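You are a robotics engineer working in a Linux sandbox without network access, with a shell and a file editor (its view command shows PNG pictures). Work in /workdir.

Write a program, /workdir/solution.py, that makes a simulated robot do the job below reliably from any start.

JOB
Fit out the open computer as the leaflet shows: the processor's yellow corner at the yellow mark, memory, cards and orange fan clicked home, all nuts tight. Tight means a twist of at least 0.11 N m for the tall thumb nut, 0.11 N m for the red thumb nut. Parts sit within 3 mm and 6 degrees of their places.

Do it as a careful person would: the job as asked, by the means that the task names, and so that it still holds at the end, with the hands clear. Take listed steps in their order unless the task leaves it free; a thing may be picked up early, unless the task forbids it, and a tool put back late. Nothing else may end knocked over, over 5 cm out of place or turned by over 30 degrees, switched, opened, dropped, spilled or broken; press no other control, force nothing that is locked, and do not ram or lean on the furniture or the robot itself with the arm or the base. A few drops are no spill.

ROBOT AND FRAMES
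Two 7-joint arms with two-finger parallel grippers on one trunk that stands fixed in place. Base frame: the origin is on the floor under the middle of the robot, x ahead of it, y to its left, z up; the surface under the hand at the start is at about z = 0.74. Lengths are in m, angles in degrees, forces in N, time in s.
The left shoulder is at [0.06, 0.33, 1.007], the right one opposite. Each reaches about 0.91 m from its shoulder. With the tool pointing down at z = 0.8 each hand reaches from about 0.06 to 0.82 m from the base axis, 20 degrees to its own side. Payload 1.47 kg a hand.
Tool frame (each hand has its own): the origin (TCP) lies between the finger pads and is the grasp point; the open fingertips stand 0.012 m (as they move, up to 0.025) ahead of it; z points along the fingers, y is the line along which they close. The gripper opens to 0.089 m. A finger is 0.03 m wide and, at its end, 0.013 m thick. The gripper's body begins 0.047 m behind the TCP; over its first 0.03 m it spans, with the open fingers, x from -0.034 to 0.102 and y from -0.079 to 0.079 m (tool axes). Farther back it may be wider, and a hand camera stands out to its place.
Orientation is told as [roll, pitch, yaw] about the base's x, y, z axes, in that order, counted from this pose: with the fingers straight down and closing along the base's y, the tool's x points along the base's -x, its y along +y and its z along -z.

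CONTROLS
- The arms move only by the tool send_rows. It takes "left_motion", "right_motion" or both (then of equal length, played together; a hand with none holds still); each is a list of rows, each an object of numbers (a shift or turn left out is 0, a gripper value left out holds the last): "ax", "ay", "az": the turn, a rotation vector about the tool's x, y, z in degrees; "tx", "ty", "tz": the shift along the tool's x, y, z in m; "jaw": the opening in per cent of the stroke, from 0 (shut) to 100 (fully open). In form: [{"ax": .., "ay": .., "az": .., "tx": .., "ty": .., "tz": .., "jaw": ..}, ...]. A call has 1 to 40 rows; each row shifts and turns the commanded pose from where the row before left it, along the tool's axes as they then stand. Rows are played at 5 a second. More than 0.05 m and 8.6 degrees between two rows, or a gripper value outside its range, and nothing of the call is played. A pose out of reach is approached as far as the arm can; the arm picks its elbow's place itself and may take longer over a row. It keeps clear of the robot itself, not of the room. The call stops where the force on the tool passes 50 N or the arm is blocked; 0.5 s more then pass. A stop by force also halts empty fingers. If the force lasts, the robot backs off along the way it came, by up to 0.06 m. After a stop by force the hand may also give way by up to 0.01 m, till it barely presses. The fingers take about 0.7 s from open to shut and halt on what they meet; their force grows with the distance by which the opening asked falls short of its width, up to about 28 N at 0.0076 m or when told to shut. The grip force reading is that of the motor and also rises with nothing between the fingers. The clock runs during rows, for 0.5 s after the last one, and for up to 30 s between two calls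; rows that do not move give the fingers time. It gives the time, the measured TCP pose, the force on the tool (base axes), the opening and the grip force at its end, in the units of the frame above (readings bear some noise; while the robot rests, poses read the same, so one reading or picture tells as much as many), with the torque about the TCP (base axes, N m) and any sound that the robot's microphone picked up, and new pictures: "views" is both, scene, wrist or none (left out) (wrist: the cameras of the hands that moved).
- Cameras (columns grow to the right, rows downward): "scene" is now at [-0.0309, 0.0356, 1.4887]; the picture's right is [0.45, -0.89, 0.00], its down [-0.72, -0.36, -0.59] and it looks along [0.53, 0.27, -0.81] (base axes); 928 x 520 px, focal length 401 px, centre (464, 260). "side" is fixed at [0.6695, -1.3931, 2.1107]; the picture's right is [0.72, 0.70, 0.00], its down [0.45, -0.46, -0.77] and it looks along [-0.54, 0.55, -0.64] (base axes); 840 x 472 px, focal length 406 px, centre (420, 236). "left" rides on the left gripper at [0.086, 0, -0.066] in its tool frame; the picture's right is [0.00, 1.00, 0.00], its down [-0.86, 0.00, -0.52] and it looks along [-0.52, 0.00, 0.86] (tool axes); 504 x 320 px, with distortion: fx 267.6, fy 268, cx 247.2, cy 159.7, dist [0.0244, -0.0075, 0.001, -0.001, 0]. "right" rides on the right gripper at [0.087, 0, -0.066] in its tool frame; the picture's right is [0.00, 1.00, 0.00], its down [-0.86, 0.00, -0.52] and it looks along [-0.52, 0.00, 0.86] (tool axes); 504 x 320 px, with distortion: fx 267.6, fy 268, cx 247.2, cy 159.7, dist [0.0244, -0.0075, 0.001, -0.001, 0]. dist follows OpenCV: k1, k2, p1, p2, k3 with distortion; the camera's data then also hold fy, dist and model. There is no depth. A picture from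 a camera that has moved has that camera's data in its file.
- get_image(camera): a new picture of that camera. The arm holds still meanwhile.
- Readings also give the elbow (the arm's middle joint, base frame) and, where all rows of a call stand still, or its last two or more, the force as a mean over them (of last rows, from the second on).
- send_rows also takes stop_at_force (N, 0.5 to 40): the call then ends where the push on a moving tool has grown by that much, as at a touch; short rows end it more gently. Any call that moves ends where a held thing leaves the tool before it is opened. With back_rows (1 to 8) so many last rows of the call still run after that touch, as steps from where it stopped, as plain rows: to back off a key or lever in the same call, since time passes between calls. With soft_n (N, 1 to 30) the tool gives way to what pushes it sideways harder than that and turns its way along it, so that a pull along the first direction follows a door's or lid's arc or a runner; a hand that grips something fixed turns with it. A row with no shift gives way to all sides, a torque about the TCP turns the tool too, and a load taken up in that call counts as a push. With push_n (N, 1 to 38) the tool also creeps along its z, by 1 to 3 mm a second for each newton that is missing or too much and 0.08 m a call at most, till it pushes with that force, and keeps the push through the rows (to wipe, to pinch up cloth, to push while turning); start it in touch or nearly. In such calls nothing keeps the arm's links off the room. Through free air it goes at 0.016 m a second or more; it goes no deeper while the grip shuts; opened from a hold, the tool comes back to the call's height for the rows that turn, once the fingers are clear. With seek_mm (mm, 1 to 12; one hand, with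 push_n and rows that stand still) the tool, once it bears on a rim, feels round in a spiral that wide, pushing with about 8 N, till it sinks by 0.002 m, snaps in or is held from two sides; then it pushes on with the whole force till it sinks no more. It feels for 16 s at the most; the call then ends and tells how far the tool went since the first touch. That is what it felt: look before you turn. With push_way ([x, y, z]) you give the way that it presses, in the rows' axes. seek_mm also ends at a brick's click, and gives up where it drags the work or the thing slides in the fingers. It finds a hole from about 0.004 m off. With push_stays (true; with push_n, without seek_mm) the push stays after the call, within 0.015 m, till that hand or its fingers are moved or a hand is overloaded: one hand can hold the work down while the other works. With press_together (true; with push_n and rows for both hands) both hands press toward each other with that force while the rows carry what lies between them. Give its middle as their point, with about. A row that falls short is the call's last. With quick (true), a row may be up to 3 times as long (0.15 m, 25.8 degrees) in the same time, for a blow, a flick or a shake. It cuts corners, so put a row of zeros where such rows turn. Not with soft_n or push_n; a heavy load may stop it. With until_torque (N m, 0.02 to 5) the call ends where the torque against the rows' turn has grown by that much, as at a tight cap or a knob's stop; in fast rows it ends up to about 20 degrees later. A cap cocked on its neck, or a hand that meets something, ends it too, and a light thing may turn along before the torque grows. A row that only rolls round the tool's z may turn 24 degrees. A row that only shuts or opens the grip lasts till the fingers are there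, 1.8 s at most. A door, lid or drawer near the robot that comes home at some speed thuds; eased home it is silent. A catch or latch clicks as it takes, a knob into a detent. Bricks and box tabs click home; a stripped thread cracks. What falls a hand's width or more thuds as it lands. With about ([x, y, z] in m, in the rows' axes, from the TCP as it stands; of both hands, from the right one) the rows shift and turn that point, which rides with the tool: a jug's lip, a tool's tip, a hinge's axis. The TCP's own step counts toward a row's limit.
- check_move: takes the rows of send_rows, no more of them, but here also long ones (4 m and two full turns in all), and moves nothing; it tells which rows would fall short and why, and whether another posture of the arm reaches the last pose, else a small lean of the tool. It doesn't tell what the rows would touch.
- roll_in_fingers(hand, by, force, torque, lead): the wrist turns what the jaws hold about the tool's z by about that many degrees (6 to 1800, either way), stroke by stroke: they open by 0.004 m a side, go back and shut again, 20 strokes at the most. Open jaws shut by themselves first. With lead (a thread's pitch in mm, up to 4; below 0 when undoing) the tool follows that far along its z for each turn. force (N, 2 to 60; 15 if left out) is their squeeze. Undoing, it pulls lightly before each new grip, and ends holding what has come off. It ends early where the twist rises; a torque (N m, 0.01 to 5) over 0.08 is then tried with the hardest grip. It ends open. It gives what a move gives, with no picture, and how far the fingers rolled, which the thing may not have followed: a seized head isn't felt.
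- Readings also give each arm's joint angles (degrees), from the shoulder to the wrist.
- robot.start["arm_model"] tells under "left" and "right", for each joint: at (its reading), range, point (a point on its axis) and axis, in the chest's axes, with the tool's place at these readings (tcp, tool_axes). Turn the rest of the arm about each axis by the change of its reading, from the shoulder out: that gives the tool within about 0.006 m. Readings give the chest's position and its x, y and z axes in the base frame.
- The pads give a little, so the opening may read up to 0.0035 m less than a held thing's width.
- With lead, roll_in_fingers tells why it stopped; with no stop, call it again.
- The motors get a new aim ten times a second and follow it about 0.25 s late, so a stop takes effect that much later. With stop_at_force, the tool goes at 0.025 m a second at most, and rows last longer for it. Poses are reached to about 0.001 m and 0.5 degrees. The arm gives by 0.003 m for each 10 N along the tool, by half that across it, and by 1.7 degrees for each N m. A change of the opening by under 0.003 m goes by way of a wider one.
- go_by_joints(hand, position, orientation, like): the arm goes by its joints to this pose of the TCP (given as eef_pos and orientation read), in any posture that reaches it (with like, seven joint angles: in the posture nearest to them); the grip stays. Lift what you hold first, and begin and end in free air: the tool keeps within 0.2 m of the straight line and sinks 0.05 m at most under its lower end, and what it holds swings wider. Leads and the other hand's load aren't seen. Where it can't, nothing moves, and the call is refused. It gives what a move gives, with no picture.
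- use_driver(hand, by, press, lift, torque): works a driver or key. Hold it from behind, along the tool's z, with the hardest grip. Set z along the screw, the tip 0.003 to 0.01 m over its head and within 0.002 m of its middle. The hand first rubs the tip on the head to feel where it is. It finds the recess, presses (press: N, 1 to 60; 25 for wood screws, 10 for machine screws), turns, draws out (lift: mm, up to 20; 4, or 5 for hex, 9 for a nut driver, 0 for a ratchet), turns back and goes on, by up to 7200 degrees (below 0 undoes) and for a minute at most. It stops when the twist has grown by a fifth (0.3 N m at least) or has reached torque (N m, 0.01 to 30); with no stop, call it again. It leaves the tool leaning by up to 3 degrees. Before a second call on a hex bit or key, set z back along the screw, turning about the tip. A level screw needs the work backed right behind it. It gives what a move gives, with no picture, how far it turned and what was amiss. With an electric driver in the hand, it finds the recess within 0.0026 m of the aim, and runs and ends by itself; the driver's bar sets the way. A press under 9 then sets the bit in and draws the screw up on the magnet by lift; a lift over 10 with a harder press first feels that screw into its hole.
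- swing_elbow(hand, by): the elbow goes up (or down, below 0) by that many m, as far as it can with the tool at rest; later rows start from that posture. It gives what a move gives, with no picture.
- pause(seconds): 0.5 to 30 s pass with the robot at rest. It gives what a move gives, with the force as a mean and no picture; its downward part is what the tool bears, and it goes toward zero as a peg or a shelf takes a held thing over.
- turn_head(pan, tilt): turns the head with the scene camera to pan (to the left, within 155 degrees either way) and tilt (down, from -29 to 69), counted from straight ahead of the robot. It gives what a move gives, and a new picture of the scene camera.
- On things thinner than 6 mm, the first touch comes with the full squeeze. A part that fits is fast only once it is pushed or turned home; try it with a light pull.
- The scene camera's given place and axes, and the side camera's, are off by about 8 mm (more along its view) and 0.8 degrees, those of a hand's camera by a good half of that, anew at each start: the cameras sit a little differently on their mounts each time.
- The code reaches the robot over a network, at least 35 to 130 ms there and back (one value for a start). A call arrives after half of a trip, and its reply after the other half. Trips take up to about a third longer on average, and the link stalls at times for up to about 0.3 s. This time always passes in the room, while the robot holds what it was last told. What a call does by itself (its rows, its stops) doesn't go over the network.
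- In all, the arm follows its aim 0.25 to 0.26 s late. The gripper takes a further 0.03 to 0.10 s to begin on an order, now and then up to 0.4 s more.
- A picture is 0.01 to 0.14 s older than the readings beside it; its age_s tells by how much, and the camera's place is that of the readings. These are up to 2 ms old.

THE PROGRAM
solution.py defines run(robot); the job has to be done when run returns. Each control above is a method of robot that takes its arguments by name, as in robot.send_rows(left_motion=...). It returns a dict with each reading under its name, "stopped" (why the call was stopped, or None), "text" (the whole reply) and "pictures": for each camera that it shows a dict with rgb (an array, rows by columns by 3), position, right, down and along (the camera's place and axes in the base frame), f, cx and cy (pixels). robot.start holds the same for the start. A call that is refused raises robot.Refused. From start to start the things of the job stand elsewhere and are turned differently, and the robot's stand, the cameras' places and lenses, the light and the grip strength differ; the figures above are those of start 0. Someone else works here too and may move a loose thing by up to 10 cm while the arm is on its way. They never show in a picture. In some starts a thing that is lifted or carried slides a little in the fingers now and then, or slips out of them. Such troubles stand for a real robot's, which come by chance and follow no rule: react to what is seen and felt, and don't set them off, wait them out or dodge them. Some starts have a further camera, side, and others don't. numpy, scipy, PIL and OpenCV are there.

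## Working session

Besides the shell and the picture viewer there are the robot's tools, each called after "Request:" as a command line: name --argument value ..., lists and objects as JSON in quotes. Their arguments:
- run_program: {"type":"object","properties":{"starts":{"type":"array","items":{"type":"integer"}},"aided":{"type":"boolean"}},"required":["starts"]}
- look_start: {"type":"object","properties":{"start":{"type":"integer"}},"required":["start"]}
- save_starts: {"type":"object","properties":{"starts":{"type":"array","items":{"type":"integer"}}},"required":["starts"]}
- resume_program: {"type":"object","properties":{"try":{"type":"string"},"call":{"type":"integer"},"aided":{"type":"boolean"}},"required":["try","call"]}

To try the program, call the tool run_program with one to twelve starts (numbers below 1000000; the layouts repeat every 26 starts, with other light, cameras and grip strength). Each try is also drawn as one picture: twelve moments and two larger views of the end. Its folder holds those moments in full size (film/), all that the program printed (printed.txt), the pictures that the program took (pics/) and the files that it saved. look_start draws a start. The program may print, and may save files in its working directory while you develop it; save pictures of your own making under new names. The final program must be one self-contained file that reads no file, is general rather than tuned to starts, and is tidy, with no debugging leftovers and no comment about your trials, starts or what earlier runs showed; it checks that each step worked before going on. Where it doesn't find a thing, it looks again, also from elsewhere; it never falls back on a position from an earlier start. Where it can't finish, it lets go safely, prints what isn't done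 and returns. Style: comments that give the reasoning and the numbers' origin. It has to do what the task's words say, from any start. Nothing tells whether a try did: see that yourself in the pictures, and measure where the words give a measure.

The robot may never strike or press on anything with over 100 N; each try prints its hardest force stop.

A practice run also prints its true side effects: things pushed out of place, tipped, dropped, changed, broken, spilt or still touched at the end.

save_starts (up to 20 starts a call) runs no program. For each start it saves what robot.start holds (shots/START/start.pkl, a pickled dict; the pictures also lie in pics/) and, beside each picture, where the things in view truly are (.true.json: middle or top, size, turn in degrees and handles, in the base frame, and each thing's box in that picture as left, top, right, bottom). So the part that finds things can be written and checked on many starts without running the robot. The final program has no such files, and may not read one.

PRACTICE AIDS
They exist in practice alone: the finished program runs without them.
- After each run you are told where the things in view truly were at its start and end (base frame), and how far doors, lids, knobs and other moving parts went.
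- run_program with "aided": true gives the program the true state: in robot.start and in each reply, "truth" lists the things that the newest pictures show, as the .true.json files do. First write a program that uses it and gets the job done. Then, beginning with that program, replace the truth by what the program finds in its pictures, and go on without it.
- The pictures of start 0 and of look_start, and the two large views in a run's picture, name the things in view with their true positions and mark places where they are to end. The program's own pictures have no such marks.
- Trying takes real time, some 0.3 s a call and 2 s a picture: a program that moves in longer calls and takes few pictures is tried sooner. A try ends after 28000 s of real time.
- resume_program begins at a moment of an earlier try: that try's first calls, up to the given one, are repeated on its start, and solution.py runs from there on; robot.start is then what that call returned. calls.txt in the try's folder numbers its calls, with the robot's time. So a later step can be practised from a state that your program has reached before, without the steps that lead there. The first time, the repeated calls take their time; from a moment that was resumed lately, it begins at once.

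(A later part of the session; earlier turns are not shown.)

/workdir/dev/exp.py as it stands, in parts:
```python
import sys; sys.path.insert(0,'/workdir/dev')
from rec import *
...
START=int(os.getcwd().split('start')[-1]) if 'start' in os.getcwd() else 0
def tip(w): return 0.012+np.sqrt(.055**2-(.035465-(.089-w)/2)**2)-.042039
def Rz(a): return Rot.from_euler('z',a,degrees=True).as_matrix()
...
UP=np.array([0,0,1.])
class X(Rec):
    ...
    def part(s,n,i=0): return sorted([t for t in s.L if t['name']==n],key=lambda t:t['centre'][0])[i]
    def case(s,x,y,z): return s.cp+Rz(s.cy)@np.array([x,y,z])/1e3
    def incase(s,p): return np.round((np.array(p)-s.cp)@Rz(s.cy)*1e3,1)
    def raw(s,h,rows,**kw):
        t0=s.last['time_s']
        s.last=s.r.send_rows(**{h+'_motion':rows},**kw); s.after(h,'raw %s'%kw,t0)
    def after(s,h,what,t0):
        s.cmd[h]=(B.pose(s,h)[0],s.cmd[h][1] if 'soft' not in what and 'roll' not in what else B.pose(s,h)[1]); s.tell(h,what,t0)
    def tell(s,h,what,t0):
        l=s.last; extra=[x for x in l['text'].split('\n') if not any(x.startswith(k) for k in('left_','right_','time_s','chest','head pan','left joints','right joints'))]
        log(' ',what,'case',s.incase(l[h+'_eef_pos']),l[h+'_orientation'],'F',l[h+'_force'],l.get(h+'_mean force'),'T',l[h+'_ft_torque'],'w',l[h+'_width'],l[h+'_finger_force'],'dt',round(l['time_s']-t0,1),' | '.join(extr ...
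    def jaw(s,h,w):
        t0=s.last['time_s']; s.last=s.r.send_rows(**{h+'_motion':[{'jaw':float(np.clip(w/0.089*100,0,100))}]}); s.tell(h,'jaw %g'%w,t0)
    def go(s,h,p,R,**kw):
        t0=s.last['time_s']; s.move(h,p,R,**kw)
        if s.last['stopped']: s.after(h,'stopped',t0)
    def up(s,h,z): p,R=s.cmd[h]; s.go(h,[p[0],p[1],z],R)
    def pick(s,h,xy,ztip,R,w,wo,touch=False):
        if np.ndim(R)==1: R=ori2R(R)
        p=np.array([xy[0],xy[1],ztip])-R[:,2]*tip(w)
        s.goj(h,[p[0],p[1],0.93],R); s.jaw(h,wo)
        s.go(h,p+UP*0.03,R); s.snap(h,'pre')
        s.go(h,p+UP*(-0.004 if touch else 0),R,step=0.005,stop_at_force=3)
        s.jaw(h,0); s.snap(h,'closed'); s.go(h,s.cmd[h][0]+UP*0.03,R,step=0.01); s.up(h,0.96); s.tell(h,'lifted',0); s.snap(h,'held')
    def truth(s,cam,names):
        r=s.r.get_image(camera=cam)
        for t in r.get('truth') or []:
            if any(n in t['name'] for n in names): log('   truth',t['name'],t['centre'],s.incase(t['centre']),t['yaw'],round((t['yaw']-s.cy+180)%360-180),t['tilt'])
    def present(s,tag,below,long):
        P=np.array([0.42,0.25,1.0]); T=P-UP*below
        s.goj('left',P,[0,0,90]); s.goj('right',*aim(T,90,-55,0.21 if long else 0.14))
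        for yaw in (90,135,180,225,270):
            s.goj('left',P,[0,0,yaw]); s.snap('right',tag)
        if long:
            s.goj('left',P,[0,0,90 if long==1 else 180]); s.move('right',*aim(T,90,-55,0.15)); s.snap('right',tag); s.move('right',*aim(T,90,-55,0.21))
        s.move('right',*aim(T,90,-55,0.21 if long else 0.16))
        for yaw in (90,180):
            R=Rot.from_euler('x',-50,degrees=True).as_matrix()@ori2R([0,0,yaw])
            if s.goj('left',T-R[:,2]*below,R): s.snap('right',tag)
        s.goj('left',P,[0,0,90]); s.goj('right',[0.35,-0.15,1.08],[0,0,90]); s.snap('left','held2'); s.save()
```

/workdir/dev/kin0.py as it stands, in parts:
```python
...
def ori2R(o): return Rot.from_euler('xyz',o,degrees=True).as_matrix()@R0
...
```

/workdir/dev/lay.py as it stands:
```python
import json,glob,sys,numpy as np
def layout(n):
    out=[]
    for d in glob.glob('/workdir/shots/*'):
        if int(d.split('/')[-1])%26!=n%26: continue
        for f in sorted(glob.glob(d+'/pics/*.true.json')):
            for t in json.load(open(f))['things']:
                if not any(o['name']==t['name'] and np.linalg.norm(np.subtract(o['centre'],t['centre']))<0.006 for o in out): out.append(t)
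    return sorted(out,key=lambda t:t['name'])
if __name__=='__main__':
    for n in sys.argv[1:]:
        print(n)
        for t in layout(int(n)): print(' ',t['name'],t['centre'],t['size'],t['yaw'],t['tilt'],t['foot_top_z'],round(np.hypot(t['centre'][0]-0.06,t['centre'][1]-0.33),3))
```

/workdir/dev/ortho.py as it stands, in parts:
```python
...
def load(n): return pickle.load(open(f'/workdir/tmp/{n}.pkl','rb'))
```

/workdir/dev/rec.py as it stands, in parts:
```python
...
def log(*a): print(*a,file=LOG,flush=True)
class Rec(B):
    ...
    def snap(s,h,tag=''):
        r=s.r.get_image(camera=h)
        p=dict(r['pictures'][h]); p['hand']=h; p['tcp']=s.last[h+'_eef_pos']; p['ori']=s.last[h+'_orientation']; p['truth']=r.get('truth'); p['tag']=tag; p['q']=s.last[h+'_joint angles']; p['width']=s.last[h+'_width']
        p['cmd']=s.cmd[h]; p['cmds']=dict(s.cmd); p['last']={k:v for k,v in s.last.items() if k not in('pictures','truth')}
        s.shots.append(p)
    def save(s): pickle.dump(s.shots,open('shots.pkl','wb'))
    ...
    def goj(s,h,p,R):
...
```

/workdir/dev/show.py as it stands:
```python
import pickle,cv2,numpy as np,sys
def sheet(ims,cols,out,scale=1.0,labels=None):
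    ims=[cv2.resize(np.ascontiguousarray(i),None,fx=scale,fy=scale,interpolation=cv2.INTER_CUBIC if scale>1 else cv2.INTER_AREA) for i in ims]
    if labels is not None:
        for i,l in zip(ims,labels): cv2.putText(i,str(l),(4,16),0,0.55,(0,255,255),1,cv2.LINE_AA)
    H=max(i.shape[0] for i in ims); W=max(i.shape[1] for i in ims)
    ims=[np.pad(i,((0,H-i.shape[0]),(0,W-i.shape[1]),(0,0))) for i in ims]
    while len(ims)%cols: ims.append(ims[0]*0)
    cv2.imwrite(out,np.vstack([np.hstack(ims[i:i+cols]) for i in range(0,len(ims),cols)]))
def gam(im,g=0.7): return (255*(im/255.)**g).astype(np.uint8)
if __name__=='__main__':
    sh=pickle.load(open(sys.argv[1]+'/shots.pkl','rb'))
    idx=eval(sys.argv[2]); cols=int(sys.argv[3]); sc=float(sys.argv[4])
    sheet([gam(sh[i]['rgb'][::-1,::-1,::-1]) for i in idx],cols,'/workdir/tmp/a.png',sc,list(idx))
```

```bash
cd /workdir
cat >> dev/exp.py <<'E'
    def put(s,h,x,y,zfoot,below,yaw,pitch=0,off=(0,0),zs=0.98):
        """hold a part whose foot is `below` under the TCP (vertical) over case point; stop 4 mm above zfoot"""
        R=ori2R([0,pitch,s.cy+yaw]); p=s.case(x,y,zfoot)+UP*below+np.array([*off,0])
        s.up(h,zs); s.goj(h,[p[0],p[1],zs],R); s.go(h,p+UP*0.025,R); s.snap(h,'over'); s.go(h,p+UP*0.004,R,step=0.007,stop_at_force=5); s.tell(h,'above',0)
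    def away(s,h,wo,names):
        s.jaw(h,wo); s.go(h,s.cmd[h][0]+UP*0.03,s.cmd[h][1],step=0.01); s.snap(h,'after'); s.truth(h,names); s.up(h,0.96); s.save()
E
cat > solution.py <<'E'
import sys; sys.path.insert(0,'/workdir/dev')
from exp import *
def run(robot):
    b=X(robot); h='left'
    b.goj('right',[0.35,-0.3,1.08],[0,0,90])
    b.L.append(dict(name='network card',centre=[0.531,0.603,0.784],size=[0.073,0.017,0.064],yaw=-93,foot_top_z=[0.752,0.816]))
    def near(y,want): return y+round((want-y)/180)*180
    def get(name,i,dyaw,want,over,w,wo,touch=False,d=(0,0)):
        t=b.part(name,i); log('==',name,t['centre'],t['yaw'])
        ztip=t['foot_top_z'][1]-over; o=[0,0,near(t['yaw']+dyaw,want)]
        b.pick(h,np.array(t['centre'][:2])+Rz(t['yaw'])[:2,:2]@d,ztip,o,w,wo,touch)
        return tip(w)-over+t['size'][2]
    Z=[{}]
    if START in(87,217):
        t=b.part('processor'); b.pick(h,t['centre'],0.7425,[0,0,t['yaw']],0.0334,0.046)
        b.put(h,-80.8,7.2,20,tip(0.0334)+0.0025,270)
        b.raw(h,Z*6,push_n=3); b.snap(h); 
        if START==87: b.raw(h,Z*3,push_n=5,seek_mm=3)
        b.away(h,0.042,['proc'])
        bl=get('heat sink',0,0,180,0.010,0.054,0.066)
        b.put(h,-80.8,7.2,40,bl,180)
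        b.raw(h,Z*10,push_n=4); b.raw(h,Z*3,push_n=10,seek_mm=4); b.snap(h); b.raw(h,Z*10,push_n=8,soft_n=2)
        b.away(h,0.066,['proc','heat'])
        bl=get('tall thumb nut',0,153,180,0.012,0.018,0.03)
        b.put(h,-30.8,7.2,40,bl,180)
        b.raw(h,Z*10,push_n=3); b.raw(h,Z*3,push_n=6,seek_mm=4); b.snap(h)
        for k in range(3):
            t0=b.last['time_s']; b.last=robot.roll_in_fingers(hand=h,by=1080,torque=0.15,lead=1.0,force=20); b.after(h,'roll',t0); b.truth(h,['nut'])
        b.away(h,0.03,['nut','heat'])
        t=b.part('orange fan'); bl=get('orange fan',0,0,120,0.010,0.06,0.07)
        b.put(h,-80.8,7.2,53,bl,180)
        b.raw(h,Z*10,push_n=3); b.raw(h,Z*3,push_n=15,seek_mm=4); b.raw(h,Z*6,push_n=30)
        b.away(h,0.07,['fan','heat'])
    if START in(165,139):
        for i,X_ in enumerate((-1.6,22.4)):
            bl=get('memory stick',i,90,90,0.012,0.006,0.02)
            b.put(h,X_,7.5,18,bl,270)
            b.raw(h,Z*10,push_n=3)
            if i==0: b.raw(h,Z*3,push_n=25,seek_mm=3)
            else:
                for f in(8,14,20,26,32): b.raw(h,Z*4,push_n=f,soft_n=2)
            b.away(h,0.016,['mem'])
        bl=get('network card',0,0,90,0.012,0.002,0.022,d=(0,0.0065))
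        b.put(h,-118,-112.7,18,bl,180)
        b.raw(h,Z*10,push_n=3); b.raw(h,Z*3,push_n=25,seek_mm=5); b.away(h,0.016,['card'])
        bl=get('graphics card',0,0,90,0.014,0.015,0.028)
        b.put(h,-83,-68.6-6.5,18,bl,180)
        b.raw(h,Z*10,push_n=3); b.raw(h,Z*3,push_n=25,seek_mm=4); b.away(h,0.026,['card'])
    if START in(113,191):
        for i,Y in ((1,-16),(0,-92)):
            bl=get('case fan',i,90,180,0.012,0.025,0.04)
            b.put(h,122,Y,28,bl,270)
            b.raw(h,Z*10,push_n=3); b.raw(h,Z*3,push_n=8,seek_mm=5); b.raw(h,Z*8,push_n=8,soft_n=2); b.away(h,0.03,['case fan'])
        for i,Y in enumerate((94,70,46)):
            bl=get('disk drive',i,0,90,0.012,0.01,0.024)
            b.put(h,96,Y,32,bl,180)
            b.raw(h,Z*10,push_n=3); b.raw(h,Z*3,push_n=8,seek_mm=5); b.raw(h,Z*8,push_n=8,soft_n=2); b.away(h,0.016,['disk'])
        bl=get('clamp bar',0,0,90,0.008,0.018,0.035)
        b.put(h,66,70,94,bl,270)
        b.raw(h,Z*10,push_n=3); b.raw(h,Z*3,push_n=8,seek_mm=5); b.raw(h,Z*8,push_n=8,soft_n=2); b.away(h,0.03,['bar'])
        bl=get('power supply',0,0,140,0.025,0.04,0.06)
        b.put(h,-84,103.5,24,bl,180,zs=1.02)
        b.raw(h,Z*10,push_n=3); b.raw(h,Z*3,push_n=8,seek_mm=5); b.raw(h,Z*8,push_n=8,soft_n=2); b.away(h,0.05,['power','open'])
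    b.save()
E
```

```text
(no output)
```

Request:
run_program --starts '[87,165,113]' --aided true

```text
start 87: the program ran to its end; ended at 191 s after 99 calls; force stops 1, the hardest at 50 N; side effects: none; picture: runs/014_start87/film.png
truly, at the start (base frame, m): open computer case middle [0.514, 0.287, 0.787], turned -84.0 degrees; processor middle [0.655, -0.022, 0.742], turned -168.0 degrees; heat sink middle [0.592, 0.045, 0.757], turned -3.0 degrees; disk drive middle [0.62, 0.585, 0.787], turned -93.0 degrees; disk drive middle [0.662, 0.583, 0.787], turned -93.0 degrees; disk drive middle [0.704, 0.581, 0.787], turned -93.0 degrees; clamp bar middle [0.388, 0.628, 0.745], turned -101.0 degrees; case fan middle [0.457, 0.076, 0.77], turned -98.0 degrees; case fan middle [0.412, 0.022, 0.77], turned -87.0 degrees; power supply middle [0.446, -0.075, 0.781], turned 146.0 degrees; tall thumb nut middle [0.714, 0.067, 0.763], turned -153.0 degrees; tall thumb nut middle [0.807, 0.046, 0.773], turned -159.0 degrees; orange fan middle [0.602, -0.045, 0.749], turned -61.0 degrees; memory stick middle [0.452, 0.594, 0.768], turned -3.0 degrees; memory stick middle [0.494, 0.592, 0.768], turned -3.0 degrees; graphics card middle [0.572, 0.596, 0.784], turned -93.0 degrees
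truly, at the end (base frame, m): open computer case middle [0.514, 0.287, 0.787], turned -84.0 degrees; processor middle [0.64, 0.093, 0.742], turned -88.0 degrees; heat sink middle [0.534, 0.018, 0.757], turned -3.0 degrees; disk drive middle [0.62, 0.585, 0.787], turned -93.0 degrees; disk drive middle [0.662, 0.583, 0.787], turned -93.0 degrees; disk drive middle [0.704, 0.581, 0.787], turned -93.0 degrees; clamp bar middle [0.388, 0.628, 0.745], turned -101.0 degrees; case fan middle [0.457, 0.076, 0.77], turned -98.0 degrees; case fan middle [0.412, 0.022, 0.77], turned -87.0 degrees; power supply middle [0.446, -0.075, 0.781], turned 146.0 degrees; tall thumb nut middle [0.714, 0.067, 0.763], turned -153.0 degrees; tall thumb nut middle [0.807, 0.046, 0.773], turned -159.0 degrees; orange fan middle [0.515, 0.371, 0.763], turned -84.0 degrees; memory stick middle [0.452, 0.594, 0.768], turned -3.0 degrees; memory stick middle [0.494, 0.592, 0.768], turned -3.0 degrees; graphics card middle [0.572, 0.596, 0.784], turned -93.0 degrees

start 165: the program ran to its end; ended at 155 s after 93 calls; force stops 0; side effects: none; picture: runs/014_start165/film.png
truly, at the start (base frame, m): open computer case middle [0.514, 0.287, 0.787], turned -84.0 degrees; processor middle [0.655, -0.022, 0.742], turned -168.0 degrees; heat sink middle [0.592, 0.045, 0.757], turned -3.0 degrees; disk drive middle [0.62, 0.585, 0.787], turned -93.0 degrees; disk drive middle [0.662, 0.583, 0.787], turned -93.0 degrees; disk drive middle [0.704, 0.581, 0.787], turned -93.0 degrees; clamp bar middle [0.389, 0.628, 0.745], turned -101.0 degrees; case fan middle [0.457, 0.076, 0.77], turned -98.0 degrees; case fan middle [0.412, 0.022, 0.77], turned -87.0 degrees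; power supply middle [0.446, -0.075, 0.781], turned 146.0 degrees; tall thumb nut middle [0.714, 0.067, 0.763], turned -153.0 degrees; tall thumb nut middle [0.807, 0.046, 0.773], turned -159.0 degrees; orange fan middle [0.602, -0.045, 0.749], turned -61.0 degrees; memory stick middle [0.453, 0.594, 0.768], turned -3.0 degrees; memory stick middle [0.495, 0.592, 0.768], turned -3.0 degrees; graphics card middle [0.572, 0.595, 0.784], turned -93.0 degrees
truly, at the end (base frame, m): open computer case middle [0.514, 0.287, 0.787], turned -84.0 degrees; processor middle [0.655, -0.022, 0.742], turned -168.0 degrees; heat sink middle [0.592, 0.045, 0.757], turned -3.0 degrees; disk drive middle [0.62, 0.585, 0.787], turned -93.0 degrees; disk drive middle [0.662, 0.583, 0.787], turned -93.0 degrees; disk drive middle [0.704, 0.581, 0.787], turned -93.0 degrees; clamp bar middle [0.389, 0.628, 0.745], turned -101.0 degrees; case fan middle [0.457, 0.076, 0.77], turned -98.0 degrees; case fan middle [0.412, 0.022, 0.77], turned -87.0 degrees; power supply middle [0.446, -0.075, 0.781], turned 146.0 degrees; tall thumb nut middle [0.714, 0.067, 0.763], turned -153.0 degrees; tall thumb nut middle [0.807, 0.046, 0.773], turned -159.0 degrees; orange fan middle [0.602, -0.045, 0.749], turned -61.0 degrees; memory stick middle [0.522, 0.289, 0.771], turned 96.0 degrees; memory stick middle [0.524, 0.266, 0.771], turned 96.0 degrees; graphics card middle [0.424, 0.35, 0.786], turned -85.0 degrees

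start 113: the program ran to its end; ended at 301 s after 162 calls; force stops 0; side effects: none; picture: runs/014_start113/film.png
truly, at the start (base frame, m): open computer case middle [0.514, 0.287, 0.787], turned -84.0 degrees; processor middle [0.655, -0.022, 0.742], turned -168.0 degrees; heat sink middle [0.592, 0.045, 0.757], turned -3.0 degrees; disk drive middle [0.62, 0.585, 0.787], turned -93.0 degrees; disk drive middle [0.662, 0.583, 0.787], turned -93.0 degrees; disk drive middle [0.704, 0.581, 0.787], turned -93.0 degrees; clamp bar middle [0.388, 0.628, 0.745], turned -101.0 degrees; case fan middle [0.457, 0.076, 0.77], turned -98.0 degrees; case fan middle [0.412, 0.022, 0.77], turned -87.0 degrees; power supply middle [0.446, -0.075, 0.781], turned 146.0 degrees; tall thumb nut middle [0.714, 0.067, 0.763], turned -153.0 degrees; tall thumb nut middle [0.807, 0.046, 0.773], turned -159.0 degrees; orange fan middle [0.602, -0.045, 0.749], turned -61.0 degrees; memory stick middle [0.452, 0.594, 0.768], turned -3.0 degrees; memory stick middle [0.494, 0.592, 0.768], turned -3.0 degrees; graphics card middle [0.572, 0.596, 0.784], turned -93.0 degrees
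truly, at the end (base frame, m): open computer case middle [0.514, 0.287, 0.787], turned -84.0 degrees; processor middle [0.655, -0.022, 0.742], turned -168.0 degrees; heat sink middle [0.592, 0.045, 0.757], turned -3.0 degrees; disk drive middle [0.616, 0.203, 0.782], turned -84.0 degrees; disk drive middle [0.593, 0.201, 0.782], turned -84.0 degrees; disk drive middle [0.569, 0.199, 0.782], turned -85.0 degrees; clamp bar middle [0.59, 0.228, 0.822], turned 7.0 degrees; case fan middle [0.51, 0.165, 0.777], turned -84.0 degrees; case fan middle [0.434, 0.157, 0.777], turned -83.0 degrees; power supply middle [0.607, 0.378, 0.788], turned 96.0 degrees; tall thumb nut middle [0.714, 0.067, 0.763], turned -153.0 degrees; tall thumb nut middle [0.807, 0.046, 0.773], turned -159.0 degrees; orange fan middle [0.602, -0.045, 0.749], turned -61.0 degrees; memory stick middle [0.453, 0.594, 0.768], turned -3.0 degrees; memory stick middle [0.495, 0.592, 0.768], turned -3.0 degrees; graphics card middle [0.572, 0.596, 0.784], turned -93.0 degrees
```

```bash
cd /workdir; cat > dev/lg.sh <<'E'
#!/bin/bash
grep -v "^goj\|^move" runs/$1/log.txt | sed -e 's/ None T/ T/; s/the force on the tool changed by as much as was asked.*/TOUCH/; s/(left hand)//; s/; the commanded pose is now the measured one//; s/ T \[[^]]*\]//; s/F \[[^]]*\] \[/Fm [/' | cut -c1-${2:-330}
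E
chmod +x dev/lg.sh; dev/lg.sh 014_start165; dev/lg.sh 014_start113 | grep -v "jaw\|lifted"
```

```text
== memory stick [0.452, 0.594, 0.768] -3.0
  jaw 0.02 case [-311.5  -29.7  190.6] [0.1, 0.1, 87.3] Fm [0.01, 0.02, -0.23] w 0.0195 0.2 dt 1.2 
  jaw 0 case [-311.6  -28.6   58.1] [0.1, 0.1, 87.3] Fm [0.26, -0.02, 0.06] w 0.0064 22.5 dt 1.0 
  lifted case [-311.2  -29.5  219.6] [0.2, 0.1, 87.3] F [-0.2, 0.5, -0.5] w 0.0064 22.5 dt 20.1 
  above case [-0.3  8.4 68.4] [0.1, 0.2, -174.2] F [-0.5, -0.7, -1.1] w 0.0064 22.6 dt 27.5 
  raw {'push_n': 3} case [-1.3  8.4 60.9] [0.1, 0.2, -174.2] Fm [-0.04, -0.11, 1.02] w 0.0064 22.9 dt 2.6 
  raw {'push_n': 25, 'seek_mm': 3} case [-1.3  8.  59.1] [-0.1, -0.2, -174.2] Fm [-2.94, 0.18, 10.89] w 0.0064 21.8 dt 1.9 the left tool went since the first touch: [0.0004, -0.0001, -0.0008] | heard: snap | stopped in row 3 : it sank and bears again, or is held from two sides
  jaw 0.016 case [-1.3  7.9 59. ] [-0.1, -0.2, -174.2] Fm [-0.26, 0.25, 0.36] w 0.0157 0.1 dt 1.1 
   truth memory stick [0.522, 0.289, 0.771] [-1.2  8.2 31. ] 96.0 -180 0
== memory stick [0.494, 0.592, 0.768] -3.0
  jaw 0.02 case [-305.9   10.8  189.4] [0.3, 0.1, 86.8] Fm [-0.27, 0.09, -0.19] w 0.0199 0.0 dt 1.0 
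  jaw 0 case [-305.7   12.1   57.6] [-0.1, 0.1, 86.7] Fm [0.22, -1.24, 2.01] w 0.0062 23.2 dt 1.0 
  lifted case [-303.8   11.5  219.6] [0.0, 0.1, 86.8] F [-0.6, 0.2, -0.1] w 0.0062 22.1 dt 48.1 
  above case [23.   6.7 67.3] [0.0, 0.1, -174.0] F [-0.3, -0.6, 0.0] w 0.0062 22.6 dt 55.5 
  raw {'push_n': 3} case [22.9  8.8 63.1] [0.0, 0.1, -174.1] Fm [-0.09, 0.13, 1.62] w 0.0062 22.9 dt 2.6 
  raw {'push_n': 8, 'soft_n': 2} case [21.7  7.5 61.2] [0.0, 0.2, -174.0] Fm [-1.0, 0.95, 6.09] w 0.0062 21.9 dt 1.4 heard: snap
  raw {'push_n': 14, 'soft_n': 2} case [21.7  7.5 61.2] [0.0, 0.2, -174.1] Fm [-3.74, 0.92, 13.0] w 0.0062 22.7 dt 1.4 
  raw {'push_n': 20, 'soft_n': 2} case [21.7  7.3 61.1] [0.1, 0.5, -174.0] Fm [-3.4, 0.81, 18.24] w 0.0062 22.6 dt 1.5 
  raw {'push_n': 26, 'soft_n': 2} case [22.4  8.  60.2] [0.0, 0.9, -174.1] Fm [-3.48, 0.5, 23.32] w 0.0062 22.6 dt 1.4 
  raw {'push_n': 32, 'soft_n': 2} case [21.2  7.5 52.9] [0.2, 1.2, -174.1] Fm [-1.7, -0.01, 24.74] w 0.0062 22.4 dt 1.4 
  jaw 0.016 case [22.3  8.3 52.9] [0.3, 1.2, -174.2] Fm [0.33, -1.77, 0.45] w 0.0154 0.1 dt 1.4 
   truth memory stick [0.522, 0.29, 0.771] [-2.1  8.3 31. ] 96.0 -180 0
   truth memory stick [0.524, 0.266, 0.771] [21.9  7.8 31. ] 96.0 -180 0
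== network card [0.531, 0.603, 0.784] -93
  jaw 0.022 case [-311.9   55.7  189.9] [0.2, -0.1, 87.0] Fm [-0.05, 0.16, 0.12] w 0.022 0.0 dt 1.0 
  jaw 0 case [-311.    57.3   89.5] [0.2, -0.1, 87.0] Fm [0.01, -0.16, 0.51] w 0.0081 22.6 dt 1.7 
  lifted case [-311.1   56.5  220. ] [0.2, -0.1, 87.0] F [-0.1, 0.1, -0.1] w 0.0081 22.9 dt 82.8 
  above case [-118.5 -113.2   97.9] [0.0, 0.1, 96.0] F [-0.1, -0.1, -0.7] w 0.0081 22.9 dt 89.2 
  raw {'push_n': 3} case [-118.9 -112.4   97.3] [0.0, 0.2, 96.0] Fm [-0.6, 0.11, 2.3] w 0.0081 23.0 dt 2.7 
  raw {'push_n': 25, 'seek_mm': 5} case [-118.7 -105.    92.8] [0.5, -0.3, 96.4] Fm [-1.51, 0.29, 7.48] w 0.0089 22.9 dt 17.0 the left tool went since the first touch: [0.0053, 0.0002, -0.0025]
  jaw 0.016 case [-117.8 -106.9   93.5] [0.7, -0.1, 96.4] Fm [-0.41, 0.06, 0.55] w 0.0163 0.2 dt 1.8 
   truth graphics card [0.572, 0.595, 0.784] [-300.3   89.9   44. ] -93.0 -9 0
   truth network card [0.388, 0.394, 0.787] [-119.6 -114.1   47. ] -84.0 0 16
== graphics card [0.572, 0.596, 0.784] -93.0
  jaw 0.028 case [-301.5   90.6  190. ] [-0.1, 0.1, 87.3] Fm [-0.36, 0.05, -0.05] w 0.0283 0.1 dt 1.0 
  jaw 0 case [-300.6   90.5   87.2] [0.0, 0.2, 87.3] Fm [-0.19, 0.03, -0.01] w 0.0145 22.8 dt 1.0 
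  lifted case [-301.6   89.   220.6] [-0.1, 0.1, 87.3] F [-0.3, -0.5, -0.4] w 0.0145 22.9 dt 124.4 
  above case [-82.  -75.1  96. ] [0.0, -0.1, 95.7] F [0.5, 0.7, -1.1] w 0.0145 23.0 dt 130.6 
  raw {'push_n': 3} case [-82.7 -74.1  93.8] [-0.1, 0.1, 95.8] Fm [-0.13, 0.59, 1.31] w 0.0145 22.6 dt 2.6 
  raw {'push_n': 25, 'seek_mm': 4} case [-74.  -73.5  90.7] [0.5, -0.1, 96.2] Fm [-0.01, 0.65, 7.28] w 0.0145 23.0 dt 17.0 the left tool went since the first touch: [0.0018, -0.0085, -0.0031]
  jaw 0.026 case [-73.8 -73.9  90.5] [0.6, 0.0, 96.1] Fm [-0.27, 0.09, -0.12] w 0.0265 0.1 dt 1.9 
   truth graphics card [0.424, 0.35, 0.786] [-72.1 -82.9  46. ] -85.0 -1 17
   truth network card [0.388, 0.394, 0.787] [-119.6 -114.1   47. ] -83.0 1 17
== case fan [0.457, 0.076, 0.77] -98.0
  above case [122.2 -16.3 104.8] [-0.2, -0.1, -173.8] F [-0.1, 0.8, -0.2] w 0.0249 27.8 dt 21.4 
  raw {'push_n': 3} case [122.5 -16.   95.1] [-0.3, 0.1, -173.9] Fm [-0.12, 1.06, 0.02] w 0.0249 28.2 dt 2.5 
  raw {'push_n': 8, 'seek_mm': 5} case [119.7 -16.8  81.4] [0.9, 0.9, -174.1] Fm [0.19, 0.08, 6.9] w 0.0249 28.0 dt 18.0 the left tool went since the first touch: [-0.0016, 0.0024, 0.0005]
  raw {'push_n': 8, 'soft_n': 2} case [120.1 -17.   80.7] [-0.2, 0.8, -173.5] Fm [0.23, -3.37, 7.94] w 0.0249 28.3 dt 2.2 
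   truth case fan [0.51, 0.165, 0.777] [120.9 -16.7  37. ] -84.0 0 0
   truth case fan [0.412, 0.022, 0.77] [ 252.9 -129.1   30. ] -87.0 -3 0
== case fan [0.412, 0.022, 0.77] -87.0
  above case [121.2 -93.6 105.4] [0.0, -0.1, -173.9] F [-0.4, -0.2, -0.7] w 0.0253 27.7 dt 64.1 
  raw {'push_n': 3} case [121.3 -92.4  94.9] [-0.4, -0.1, -174.2] Fm [-0.08, 0.8, 0.02] w 0.0253 28.1 dt 2.6 
  raw {'push_n': 8, 'seek_mm': 5} case [120.5 -92.6  79.8] [1.3, 0.7, -173.2] Fm [0.15, 1.23, 6.95] w 0.0248 27.7 dt 17.9 the left tool went since the first touch: [-0.0011, 0.0017, 0.0002]
  raw {'push_n': 8, 'soft_n': 2} case [120.6 -92.5  79.8] [1.3, 0.7, -173.1] Fm [1.92, -0.67, 7.48] w 0.0248 27.9 dt 2.2 
   truth case fan [0.51, 0.165, 0.777] [120.9 -16.7  37. ] -84.0 0 0
   truth case fan [0.434, 0.157, 0.777] [120.9 -93.2  37. ] -83.0 1 0
== disk drive [0.62, 0.585, 0.787] -93.0
  above case [ 94.9  95.1 118.4] [0.1, 0.0, 95.8] F [-0.2, -0.2, -1.0] w 0.0096 27.9 dt 109.7 
  raw {'push_n': 3} case [ 96.6  93.8 104.4] [0.0, 0.0, 96.0] Fm [-0.02, 0.19, -1.19] w 0.0096 27.5 dt 2.6 
  raw {'push_n': 8, 'seek_mm': 5} case [93.4 93.9 90.1] [-0.2, 0.0, 93.8] Fm [-1.32, -0.03, 6.45] w 0.0101 27.5 dt 18.0 the left tool went since the first touch: [-0.0011, 0.0012, -0.0007]
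  raw {'push_n': 8, 'soft_n': 2} case [93.5 93.9 90. ] [-0.2, -0.2, 93.9] Fm [-1.15, -0.87, 6.7] w 0.0101 27.9 dt 2.1 
   truth disk drive [0.617, 0.203, 0.782] [94.3 93.7 42. ] -85.0 -1 0
   truth disk drive [0.662, 0.583, 0.787] [-278.9  178.1   47. ] -93.0 -9 0
   truth disk drive [0.704, 0.581, 0.787] [-272.5  219.7   47. ] -93.0 -9 0
== disk drive [0.662, 0.583, 0.787] -93.0
  above case [ 96.2  70.4 120. ] [0.0, -0.1, 96.0] F [-0.9, 0.2, -1.6] w 0.0097 28.3 dt 151.8 
  raw {'push_n': 3} case [ 97.   69.8 108.1] [0.0, -0.1, 96.0] Fm [-0.12, 0.23, -0.84] w 0.0097 27.7 dt 2.5 
  raw {'push_n': 8, 'seek_mm': 5} case [95.  69.9 90. ] [-0.2, 0.6, 97.0] Fm [-0.19, -0.52, 6.41] w 0.0097 28.1 dt 18.2 the left tool went since the first touch: [-0.0006, 0.0014, -0.001]
  raw {'push_n': 8, 'soft_n': 2} case [95.3 69.5 89.9] [-0.3, 0.5, 97.1] Fm [-1.09, -2.6, 6.87] w 0.01 28.2 dt 2.2 
   truth disk drive [0.616, 0.203, 0.782] [94.2 92.7 42. ] -84.0 0 0
   truth disk drive [0.593, 0.201, 0.782] [93.8 69.6 42. ] -84.0 0 0
   truth disk drive [0.704, 0.581, 0.787] [-272.5  219.7   47. ] -93.0 -9 0
== disk drive [0.704, 0.581, 0.787] -93.0
  above case [ 96.5  45.3 118.7] [0.2, -0.2, 96.0] F [0.1, 0.4, -0.8] w 0.0095 27.7 dt 194.8 
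  raw {'push_n': 3} case [ 94.8  46.2 106.5] [0.2, -0.2, 96.1] Fm [0.08, 0.0, -1.05] w 0.0095 27.7 dt 2.5 
  raw {'push_n': 8, 'seek_mm': 5} case [93.6 44.3 90.4] [-0.1, 0.2, 93.8] Fm [-0.81, 0.14, 6.5] w 0.0099 27.8 dt 18.0 the left tool went since the first touch: [-0.0009, 0.0017, -0.0011]
  raw {'push_n': 8, 'soft_n': 2} case [93.6 44.1 90.4] [-0.3, 0.2, 93.8] Fm [-0.98, -1.81, 6.98] w 0.0099 28.3 dt 2.2 
   truth disk drive [0.616, 0.203, 0.782] [94.2 92.7 42. ] -84.0 0 0
   truth disk drive [0.593, 0.201, 0.782] [93.8 69.6 42. ] -84.0 0 0
   truth disk drive [0.569, 0.199, 0.782] [93.3 45.5 42. ] -85.0 -1 0
== clamp bar [0.388, 0.628, 0.745] -101.0
  above case [ 65.5  71.6 125.7] [-0.1, -0.1, -174.1] F [0.5, 0.8, -0.6] w 0.0179 28.0 dt 241.9 
  raw {'push_n': 3} case [ 66.1  71.3 110.9] [-0.1, -0.1, -174.1] Fm [-0.03, 0.22, -0.36] w 0.0179 27.9 dt 2.5 
  raw {'push_n': 8, 'seek_mm': 5} case [ 66.3  70.4 102.4] [0.2, 0.5, -173.4] Fm [0.72, 0.34, 7.23] w 0.0179 27.2 dt 17.6 the left tool went since the first touch: [-0.0012, -0.0003, -0.0002]
  raw {'push_n': 8, 'soft_n': 2} case [ 66.2  70.4 102.4] [0.4, 0.3, -173.4] Fm [0.43, -0.94, 7.98] w 0.0179 28.1 dt 2.2 
   truth clamp bar [0.59, 0.228, 0.822] [66.6 69.4 82. ] 7.0 91 0
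== power supply [0.446, -0.075, 0.781] 146.0
  above case [-82.6 104.2 108.2] [-0.1, 0.1, 96.1] F [0.0, 0.4, -5.5] w 0.0406 28.2 dt 286.5 
  raw {'push_n': 3} case [-81.8 103.8 103.9] [-0.1, 0.0, 96.0] Fm [0.12, -1.37, -3.93] w 0.0406 28.3 dt 2.6 
  raw {'push_n': 8, 'seek_mm': 5} case [-81.9 102.6  87.6] [0.2, 0.0, 96.1] Fm [-1.54, -2.02, -0.22] w 0.0406 27.3 dt 5.0 the left tool went since the first touch: [-0.0006, -0.0017, -0.0164] | stopped in row 3 : it sank and bears again, or is held from two sides
  raw {'push_n': 8, 'soft_n': 2} case [-81.9 102.9  87.5] [0.0, 0.0, 95.8] Fm [-1.21, -0.24, 1.71] w 0.0406 28.4 dt 2.2 
   truth open computer case [0.514, 0.287, 0.787] [ 0.  0. 47.] -84.0 0 0
   truth power supply [0.607, 0.378, 0.788] [-80.8 102.   48. ] 96.0 -180 0
```

```bash
cd /workdir; dev/lg.sh 014_start87 | head -32
```

```text
  jaw 0.046 case [323.4 108.3 190.8] [0.0, -0.2, -167.9] Fm [-0.08, 0.02, 0.06] w 0.0455 0.1 dt 1.2 
  jaw 0 case [321.8 108.9  25.9] [0.0, -0.2, -167.9] Fm [-0.01, -0.04, 0.12] w 0.0326 22.0 dt 1.5 
  lifted case [320.7 108.9 218.4] [-0.1, -0.3, -167.8] F [-0.5, 0.5, -0.8] w 0.0326 22.0 dt 17.7 
  stopped case [321.  108.8 218.6] [0.0, -0.2, -167.9] F [-1.1, 0.0, 0.2] w 0.0 18.1 dt 0.9 heard: thud | stopped in row 1 : the held thing left the tool
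  above case [-79.7   6.8  50.5] [0.0, -0.2, -174.0] F [0.2, -0.6, -0.3] w 0.0 18.5 dt 24.3 
  raw {'push_n': 3} case [-80.5   6.5  43.7] [0.0, -0.2, -174.0] Fm [-0.04, 0.0, -0.29] w 0.0 18.2 dt 1.8 
  raw {'push_n': 5, 'seek_mm': 3} case [-80.6   7.5  38.8] [0.2, -0.2, -172.0] Fm [-0.3, -0.86, 4.97] w 0.0 16.3 dt 17.4 the left tool went since the first touch: [0.0002, 0.0, 0.0]
  jaw 0.042 case [-80.1   7.7  41.5] [0.1, -0.2, -172.1] Fm [-0.98, 0.01, 4.1] w 0.0392 0.1 dt 2.1 
   truth processor [0.64, 0.093, 0.742] [206.1 105.    2. ] -88.0 -4 0
== heat sink [0.592, 0.045, 0.757] -3.0
  jaw 0.066 case [249.8  52.8 190.6] [-0.2, 0.0, 176.7] Fm [0.2, 0.07, 0.12] w 0.0658 0.1 dt 1.0 
  jaw 0 case [247.8  52.3  45.5] [-0.2, 0.0, 176.7] Fm [0.07, -0.27, -0.04] w 0.0 17.1 dt 1.4 
  lifted case [248.1  50.6 219.8] [-0.2, 0.0, 176.7] F [0.1, -0.2, 0.4] w 0.0 16.9 dt 60.2 
  above case [-81.6   6.7  89.9] [-0.1, -0.1, 95.8] F [-0.3, 0.0, 0.6] w 0.0 17.0 dt 67.8 
  raw {'push_n': 4} case [-81.    6.3  72.6] [-0.1, -0.1, 95.8] Fm [0.12, -0.04, -0.1] w 0.0 16.2 dt 2.6 
  raw {'push_n': 10, 'seek_mm': 4} case [-79.5   6.3  40.2] [-0.6, 0.0, 95.8] Fm [1.18, -1.03, 7.06] w 0.0 17.3 dt 19.2 the left tool went since the first touch: [-0.0007, -0.001, 0.0]
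  raw {'push_n': 8, 'soft_n': 2} case [-79.5   6.4  40.2] [-0.5, 0.0, 95.8] Fm [1.05, -0.46, 8.13] w 0.0 16.5 dt 2.6 
  jaw 0.066 case [-79.7   6.3  40.2] [-0.7, 0.0, 95.8] Fm [-0.02, 0.03, 0.66] w 0.0651 0.1 dt 1.8 
   truth processor [0.64, 0.093, 0.742] [206.1 105.    2. ] -88.0 -4 0
   truth heat sink [0.534, 0.018, 0.757] [269.6  -8.2  17. ] -3.0 81 0
== tall thumb nut [0.714, 0.067, 0.763] -153.0
unreachable [0.714 0.067 0.93 ]
  jaw 0.03 case [-80.9   4.1 216. ] [0.0, 0.0, 95.8] Fm [-0.21, -0.08, 0.0] w 0.0298 0.2 dt 1.5 
  stopped case [170.  138.9 111.6] [0.3, -0.4, 162.6] F [1.6, 0.3, -0.5] w 0.0298 0.1 dt 2.6 stops so far: 1, the hardest at 50 N | stopped in row 11 : the force on the tool passed its limit at 50 N (the readings are from after the stop)
  stopped case [171.5 139.9 112. ] [0.2, -0.6, 162.6] F [-0.2, 1.2, 0.0] w 0.03 0.4 dt 1.1 stops so far: 1, the hardest at 50 N | stopped in row 2 : TOUCH
  jaw 0 case [171.5 138.1 112.6] [0.2, -0.7, 162.6] Fm [-0.26, 0.52, 2.12] w 0.0 18.2 dt 1.0 stops so far: 1, the hardest at 50 N
  lifted case [169.2 140.1 219.2] [0.2, -0.6, 162.6] F [-0.6, -0.4, 0.1] w 0.0 17.5 dt 105.9 stops so far: 1, the hardest at 50 N
  above case [-30.7   7.9 102.8] [-0.1, 0.1, 96.1] F [0.9, 0.2, 0.0] w 0.0 18.2 dt 112.2 stops so far: 1, the hardest at 50 N
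  raw {'push_n': 3} case [-31.1   6.5  91.9] [-0.1, 0.1, 96.1] Fm [0.06, 0.06, -0.07] w 0.0 18.3 dt 2.6 stops so far: 1, the hardest at 50 N
  raw {'push_n': 6, 'seek_mm': 4} case [-29.7   6.8  56.1] [-0.3, 0.0, 96.1] Fm [0.27, 0.71, 5.21] w 0.0 18.1 dt 19.8 the left tool went since the first touch: [-0.0005, -0.0022, 0.0] | stops so far: 1, the hardest at 50 N
  roll case [-28.9   6.2  57. ] [0.0, 0.0, 96.1] Fm [0.2, -0.06, 1.52] w 0.0 18.5 dt 2.2 stops so far: 1, the hardest at 50 N | fingers rolled: 0.0 | strokes: 0 | stopped: the jaws are shut, and hold nothing
   truth tall thumb nut [0.714, 0.067, 0.763] [239.7 175.9  23. ] -153.0 -69 0
```

```bash
cd /workdir
python - <<'E'
import pickle,sys
sys.path.insert(0,'dev')
from show import *
L=lambda n:pickle.load(open(f'runs/{n}/shots.pkl','rb'))
a=L('013_start11'); b=L('014_start165')
print([(i,p['tag']) for i,p in enumerate(b)])
def cr(p,x0,x1,y0,y1,s):
    im=cv2.resize(gam(p['rgb'][::-1,::-1,::-1][y0:y1,x0:x1]),None,fx=s,fy=s,interpolation=cv2.INTER_CUBIC)
    for x in range((x0+9)//10*10,x1,10):
        cv2.line(im,(int((x-x0+.5)*s),0),(int((x-x0+.5)*s),6),(0,255,255)); 
        if x%20==0: cv2.putText(im,str(x),(int((x-x0+.5)*s)-10,18),0,0.35,(0,255,255))
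    for y in range((y0+9)//10*10,y1,10):
        cv2.line(im,(0,int((y-y0+.5)*s)),(6,int((y-y0+.5)*s)),(0,255,255)); cv2.putText(im,str(y),(8,int((y-y0+.5)*s)+4),0,0.35,(0,255,255))
    return im
cv2.imwrite('tmp/a.png',np.vstack([cr(a[20],110,390,130,260,5),cr(a[8],120,400,150,230,5)]))
E
```

```text
[(0, 'pre'), (1, 'closed'), (2, 'held'), (3, 'over'), (4, 'after'), (5, 'pre'), (6, 'closed'), (7, 'held'), (8, 'over'), (9, 'after'), (10, 'pre'), (11, 'closed'), (12, 'held'), (13, 'over'), (14, 'after'), (15, 'pre'), (16, 'closed'), (17, 'held'), (18, 'over'), (19, 'after')]
```

View /workdir/tmp/a.png

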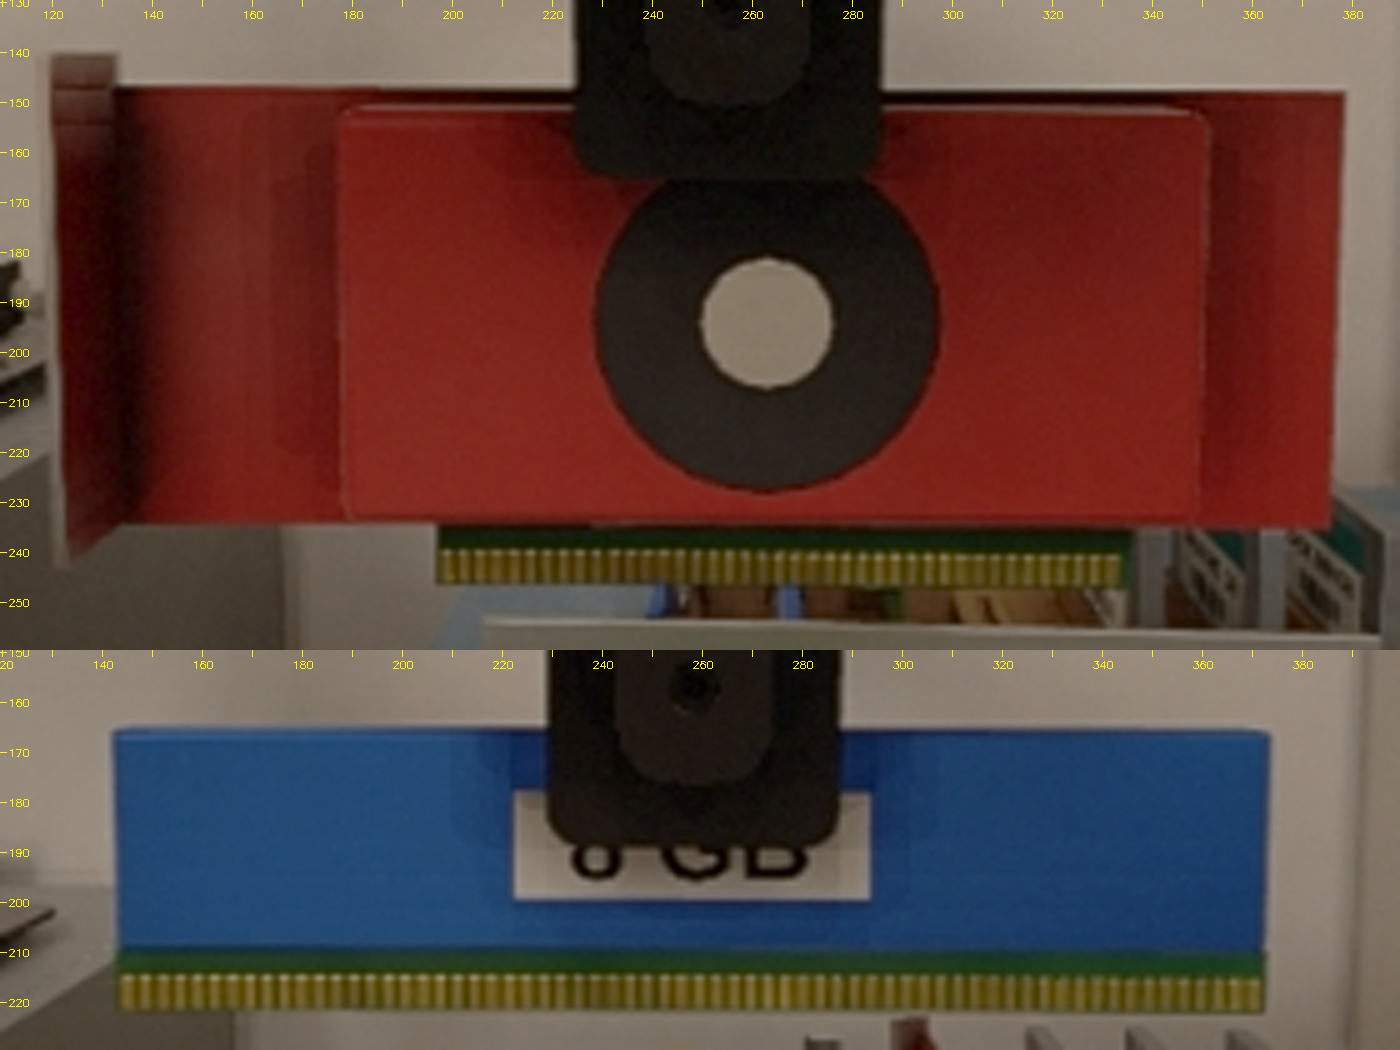

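```bash
cd /workdir
sed -i 's/0.21 if long else 0.14/0.21 if long else 0.17/; s/0.21 if long else 0.16/0.21 if long else 0.19/; s/s.goj(h,\[p\[0\],p\[1\],0.93\],R); s.jaw(h,wo)/s.goj(h,[p[0],p[1],0.93],R) or (s.goj(h,[p[0]-0.04,p[1]+0.02,0.93],R),s.go(h,[p[0],p[1],0.88],R)); s.jaw(h,wo)/' dev/exp.py
cat > solution.py <<'E'
import sys; sys.path.insert(0,'/workdir/dev')
from exp import *
def run(robot):
    b=X(robot); h='left'
    b.goj('right',[0.35,-0.3,1.08],[0,0,90])
    if START%26==9: b.L.append(dict(name='network card',centre=[0.531,0.603,0.784],size=[0.073,0.017,0.064],yaw=-93,foot_top_z=[0.752,0.816]))
    else: b.L.append(dict(name='red thumb nut',centre=[0.647,0.152,0.76],size=[0.02,0.02,0.02],yaw=0,foot_top_z=[0.75,0.77]))
    def near(y,want): return y+round((want-y)/180)*180
    def get(name,i,dyaw,want,over,w,wo,touch=False,d=(0,0),show=None):
        t=b.part(name,i); log('==',name,t['centre'],t['yaw'])
        ztip=t['foot_top_z'][1]-over; o=[0,0,near(t['yaw']+dyaw,want)]
        b.pick(h,np.array(t['centre'][:2])+Rz(t['yaw'])[:2,:2]@d,ztip,o,w,wo,touch)
        if show is not None and START in (139,193): b.present(name,tip(w)-over+t['size'][2]/2,show)
        return tip(w)-over+t['size'][2]
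    def tighten():
        for k in range(3):
            t0=b.last['time_s']; b.last=robot.roll_in_fingers(hand=h,by=1080,torque=0.15,lead=1.0,force=20); b.after(h,'roll',t0); b.truth(h,['nut'])
    Z=[{}]
    if START in(139,217):
        t=b.part('processor'); R=ori2R([0,0,t['yaw']]); p=np.array(t['centre'])
        b.goj(h,[p[0]-0.03,p[1],0.93],R); b.jaw(h,0.046); b.go(h,p+UP*0.04,R); b.go(h,p+UP*0.015,R,step=0.005,stop_at_force=3)
        b.raw(h,[{},{},{'jaw':0},{},{},{},{}],push_n=3); b.snap(h); b.go(h,p+UP*0.05,R,step=0.01); b.go(h,p+[-0.02,0,0.2],R); b.tell(h,'lifted',0); b.snap(h)
        b.put(h,-80.8,7.2,20,tip(0.0334)+0.0015,270)
        b.raw(h,Z*10,push_n=3); b.snap(h); 
        b.away(h,0.042,['proc'])
        bl=get('heat sink',0,0,180,0.010,0.054,0.066,show=2)
        b.put(h,-80.8,7.2,40,bl,180)
        b.raw(h,Z*14,push_n=4); b.snap(h); b.raw(h,Z*10,push_n=6,soft_n=2)
        if b.incase(b.last['left_eef_pos'])[2]>18.5+bl*1e3+3: b.raw(h,Z*3,push_n=10,seek_mm=4)
        b.away(h,0.066,['proc','heat'])
        bl=get('tall thumb nut',0,153,180,0.012,0.018,0.03,show=0)
        b.put(h,-30.8,7.2,40,bl,180)
        b.raw(h,Z*10,push_n=3); b.snap(h); b.raw(h,Z*3,push_n=6,seek_mm=4); b.snap(h)
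        tighten()
        b.away(h,0.03,['nut','heat'])
        t=b.part('orange fan'); bl=get('orange fan',0,0,120,0.010,0.06,0.07,show=0)
        b.put(h,-80.8,7.2,53,bl,180)
        b.raw(h,Z*10,push_n=3); b.raw(h,Z*3,push_n=15,seek_mm=4); b.raw(h,Z*6,push_n=20)
        b.away(h,0.07,['fan','heat'])
    if START in(165,):
        bl=get('graphics card',0,0,90,0.016,0.015,0.028,d=(0.005,0))
        b.put(h,-81.5-7.6+5,-68.6-6.65,18,bl,180)
        b.raw(h,Z*10,push_n=3); b.raw(h,Z*5,push_n=15,soft_n=2); b.away(h,0.026,['card'])
    if START in(139,):
        bl=get('network card',0,0,90,0.010,0.002,0.022,d=(0.01,0.0065),show=0); b.save()
    if START in(193,):
        for i,Y in enumerate((93,45.5)):
            bl=get('disk drive',i,0,90,0.012,0.01,0.024)
            b.put(h,94,Y,32,bl,180)
            b.go(h,b.cmd[h][0]-UP*0.035,b.cmd[h][1],step=0.005,stop_at_force=4); b.away(h,0.016,['disk'])
        bl=get('clamp bar',0,0,90,0.008,0.018,0.035)
        b.put(h,66.3,69.6,94,bl,270)
        b.go(h,b.cmd[h][0]-UP*0.025,b.cmd[h][1],step=0.005,stop_at_force=4); b.away(h,0.03,['bar'])
        bl=get('red thumb nut',0,0,180,0.009,0.02,0.035,show=0)
        b.put(h,66.3,19.6,98,bl,180,zs=1.0)
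        b.raw(h,Z*10,push_n=3); b.snap(h); b.raw(h,Z*3,push_n=6,seek_mm=4); b.snap(h)
        tighten()
        b.away(h,0.03,['nut','bar'])
    b.save()
E
```

```text
(no output)
```

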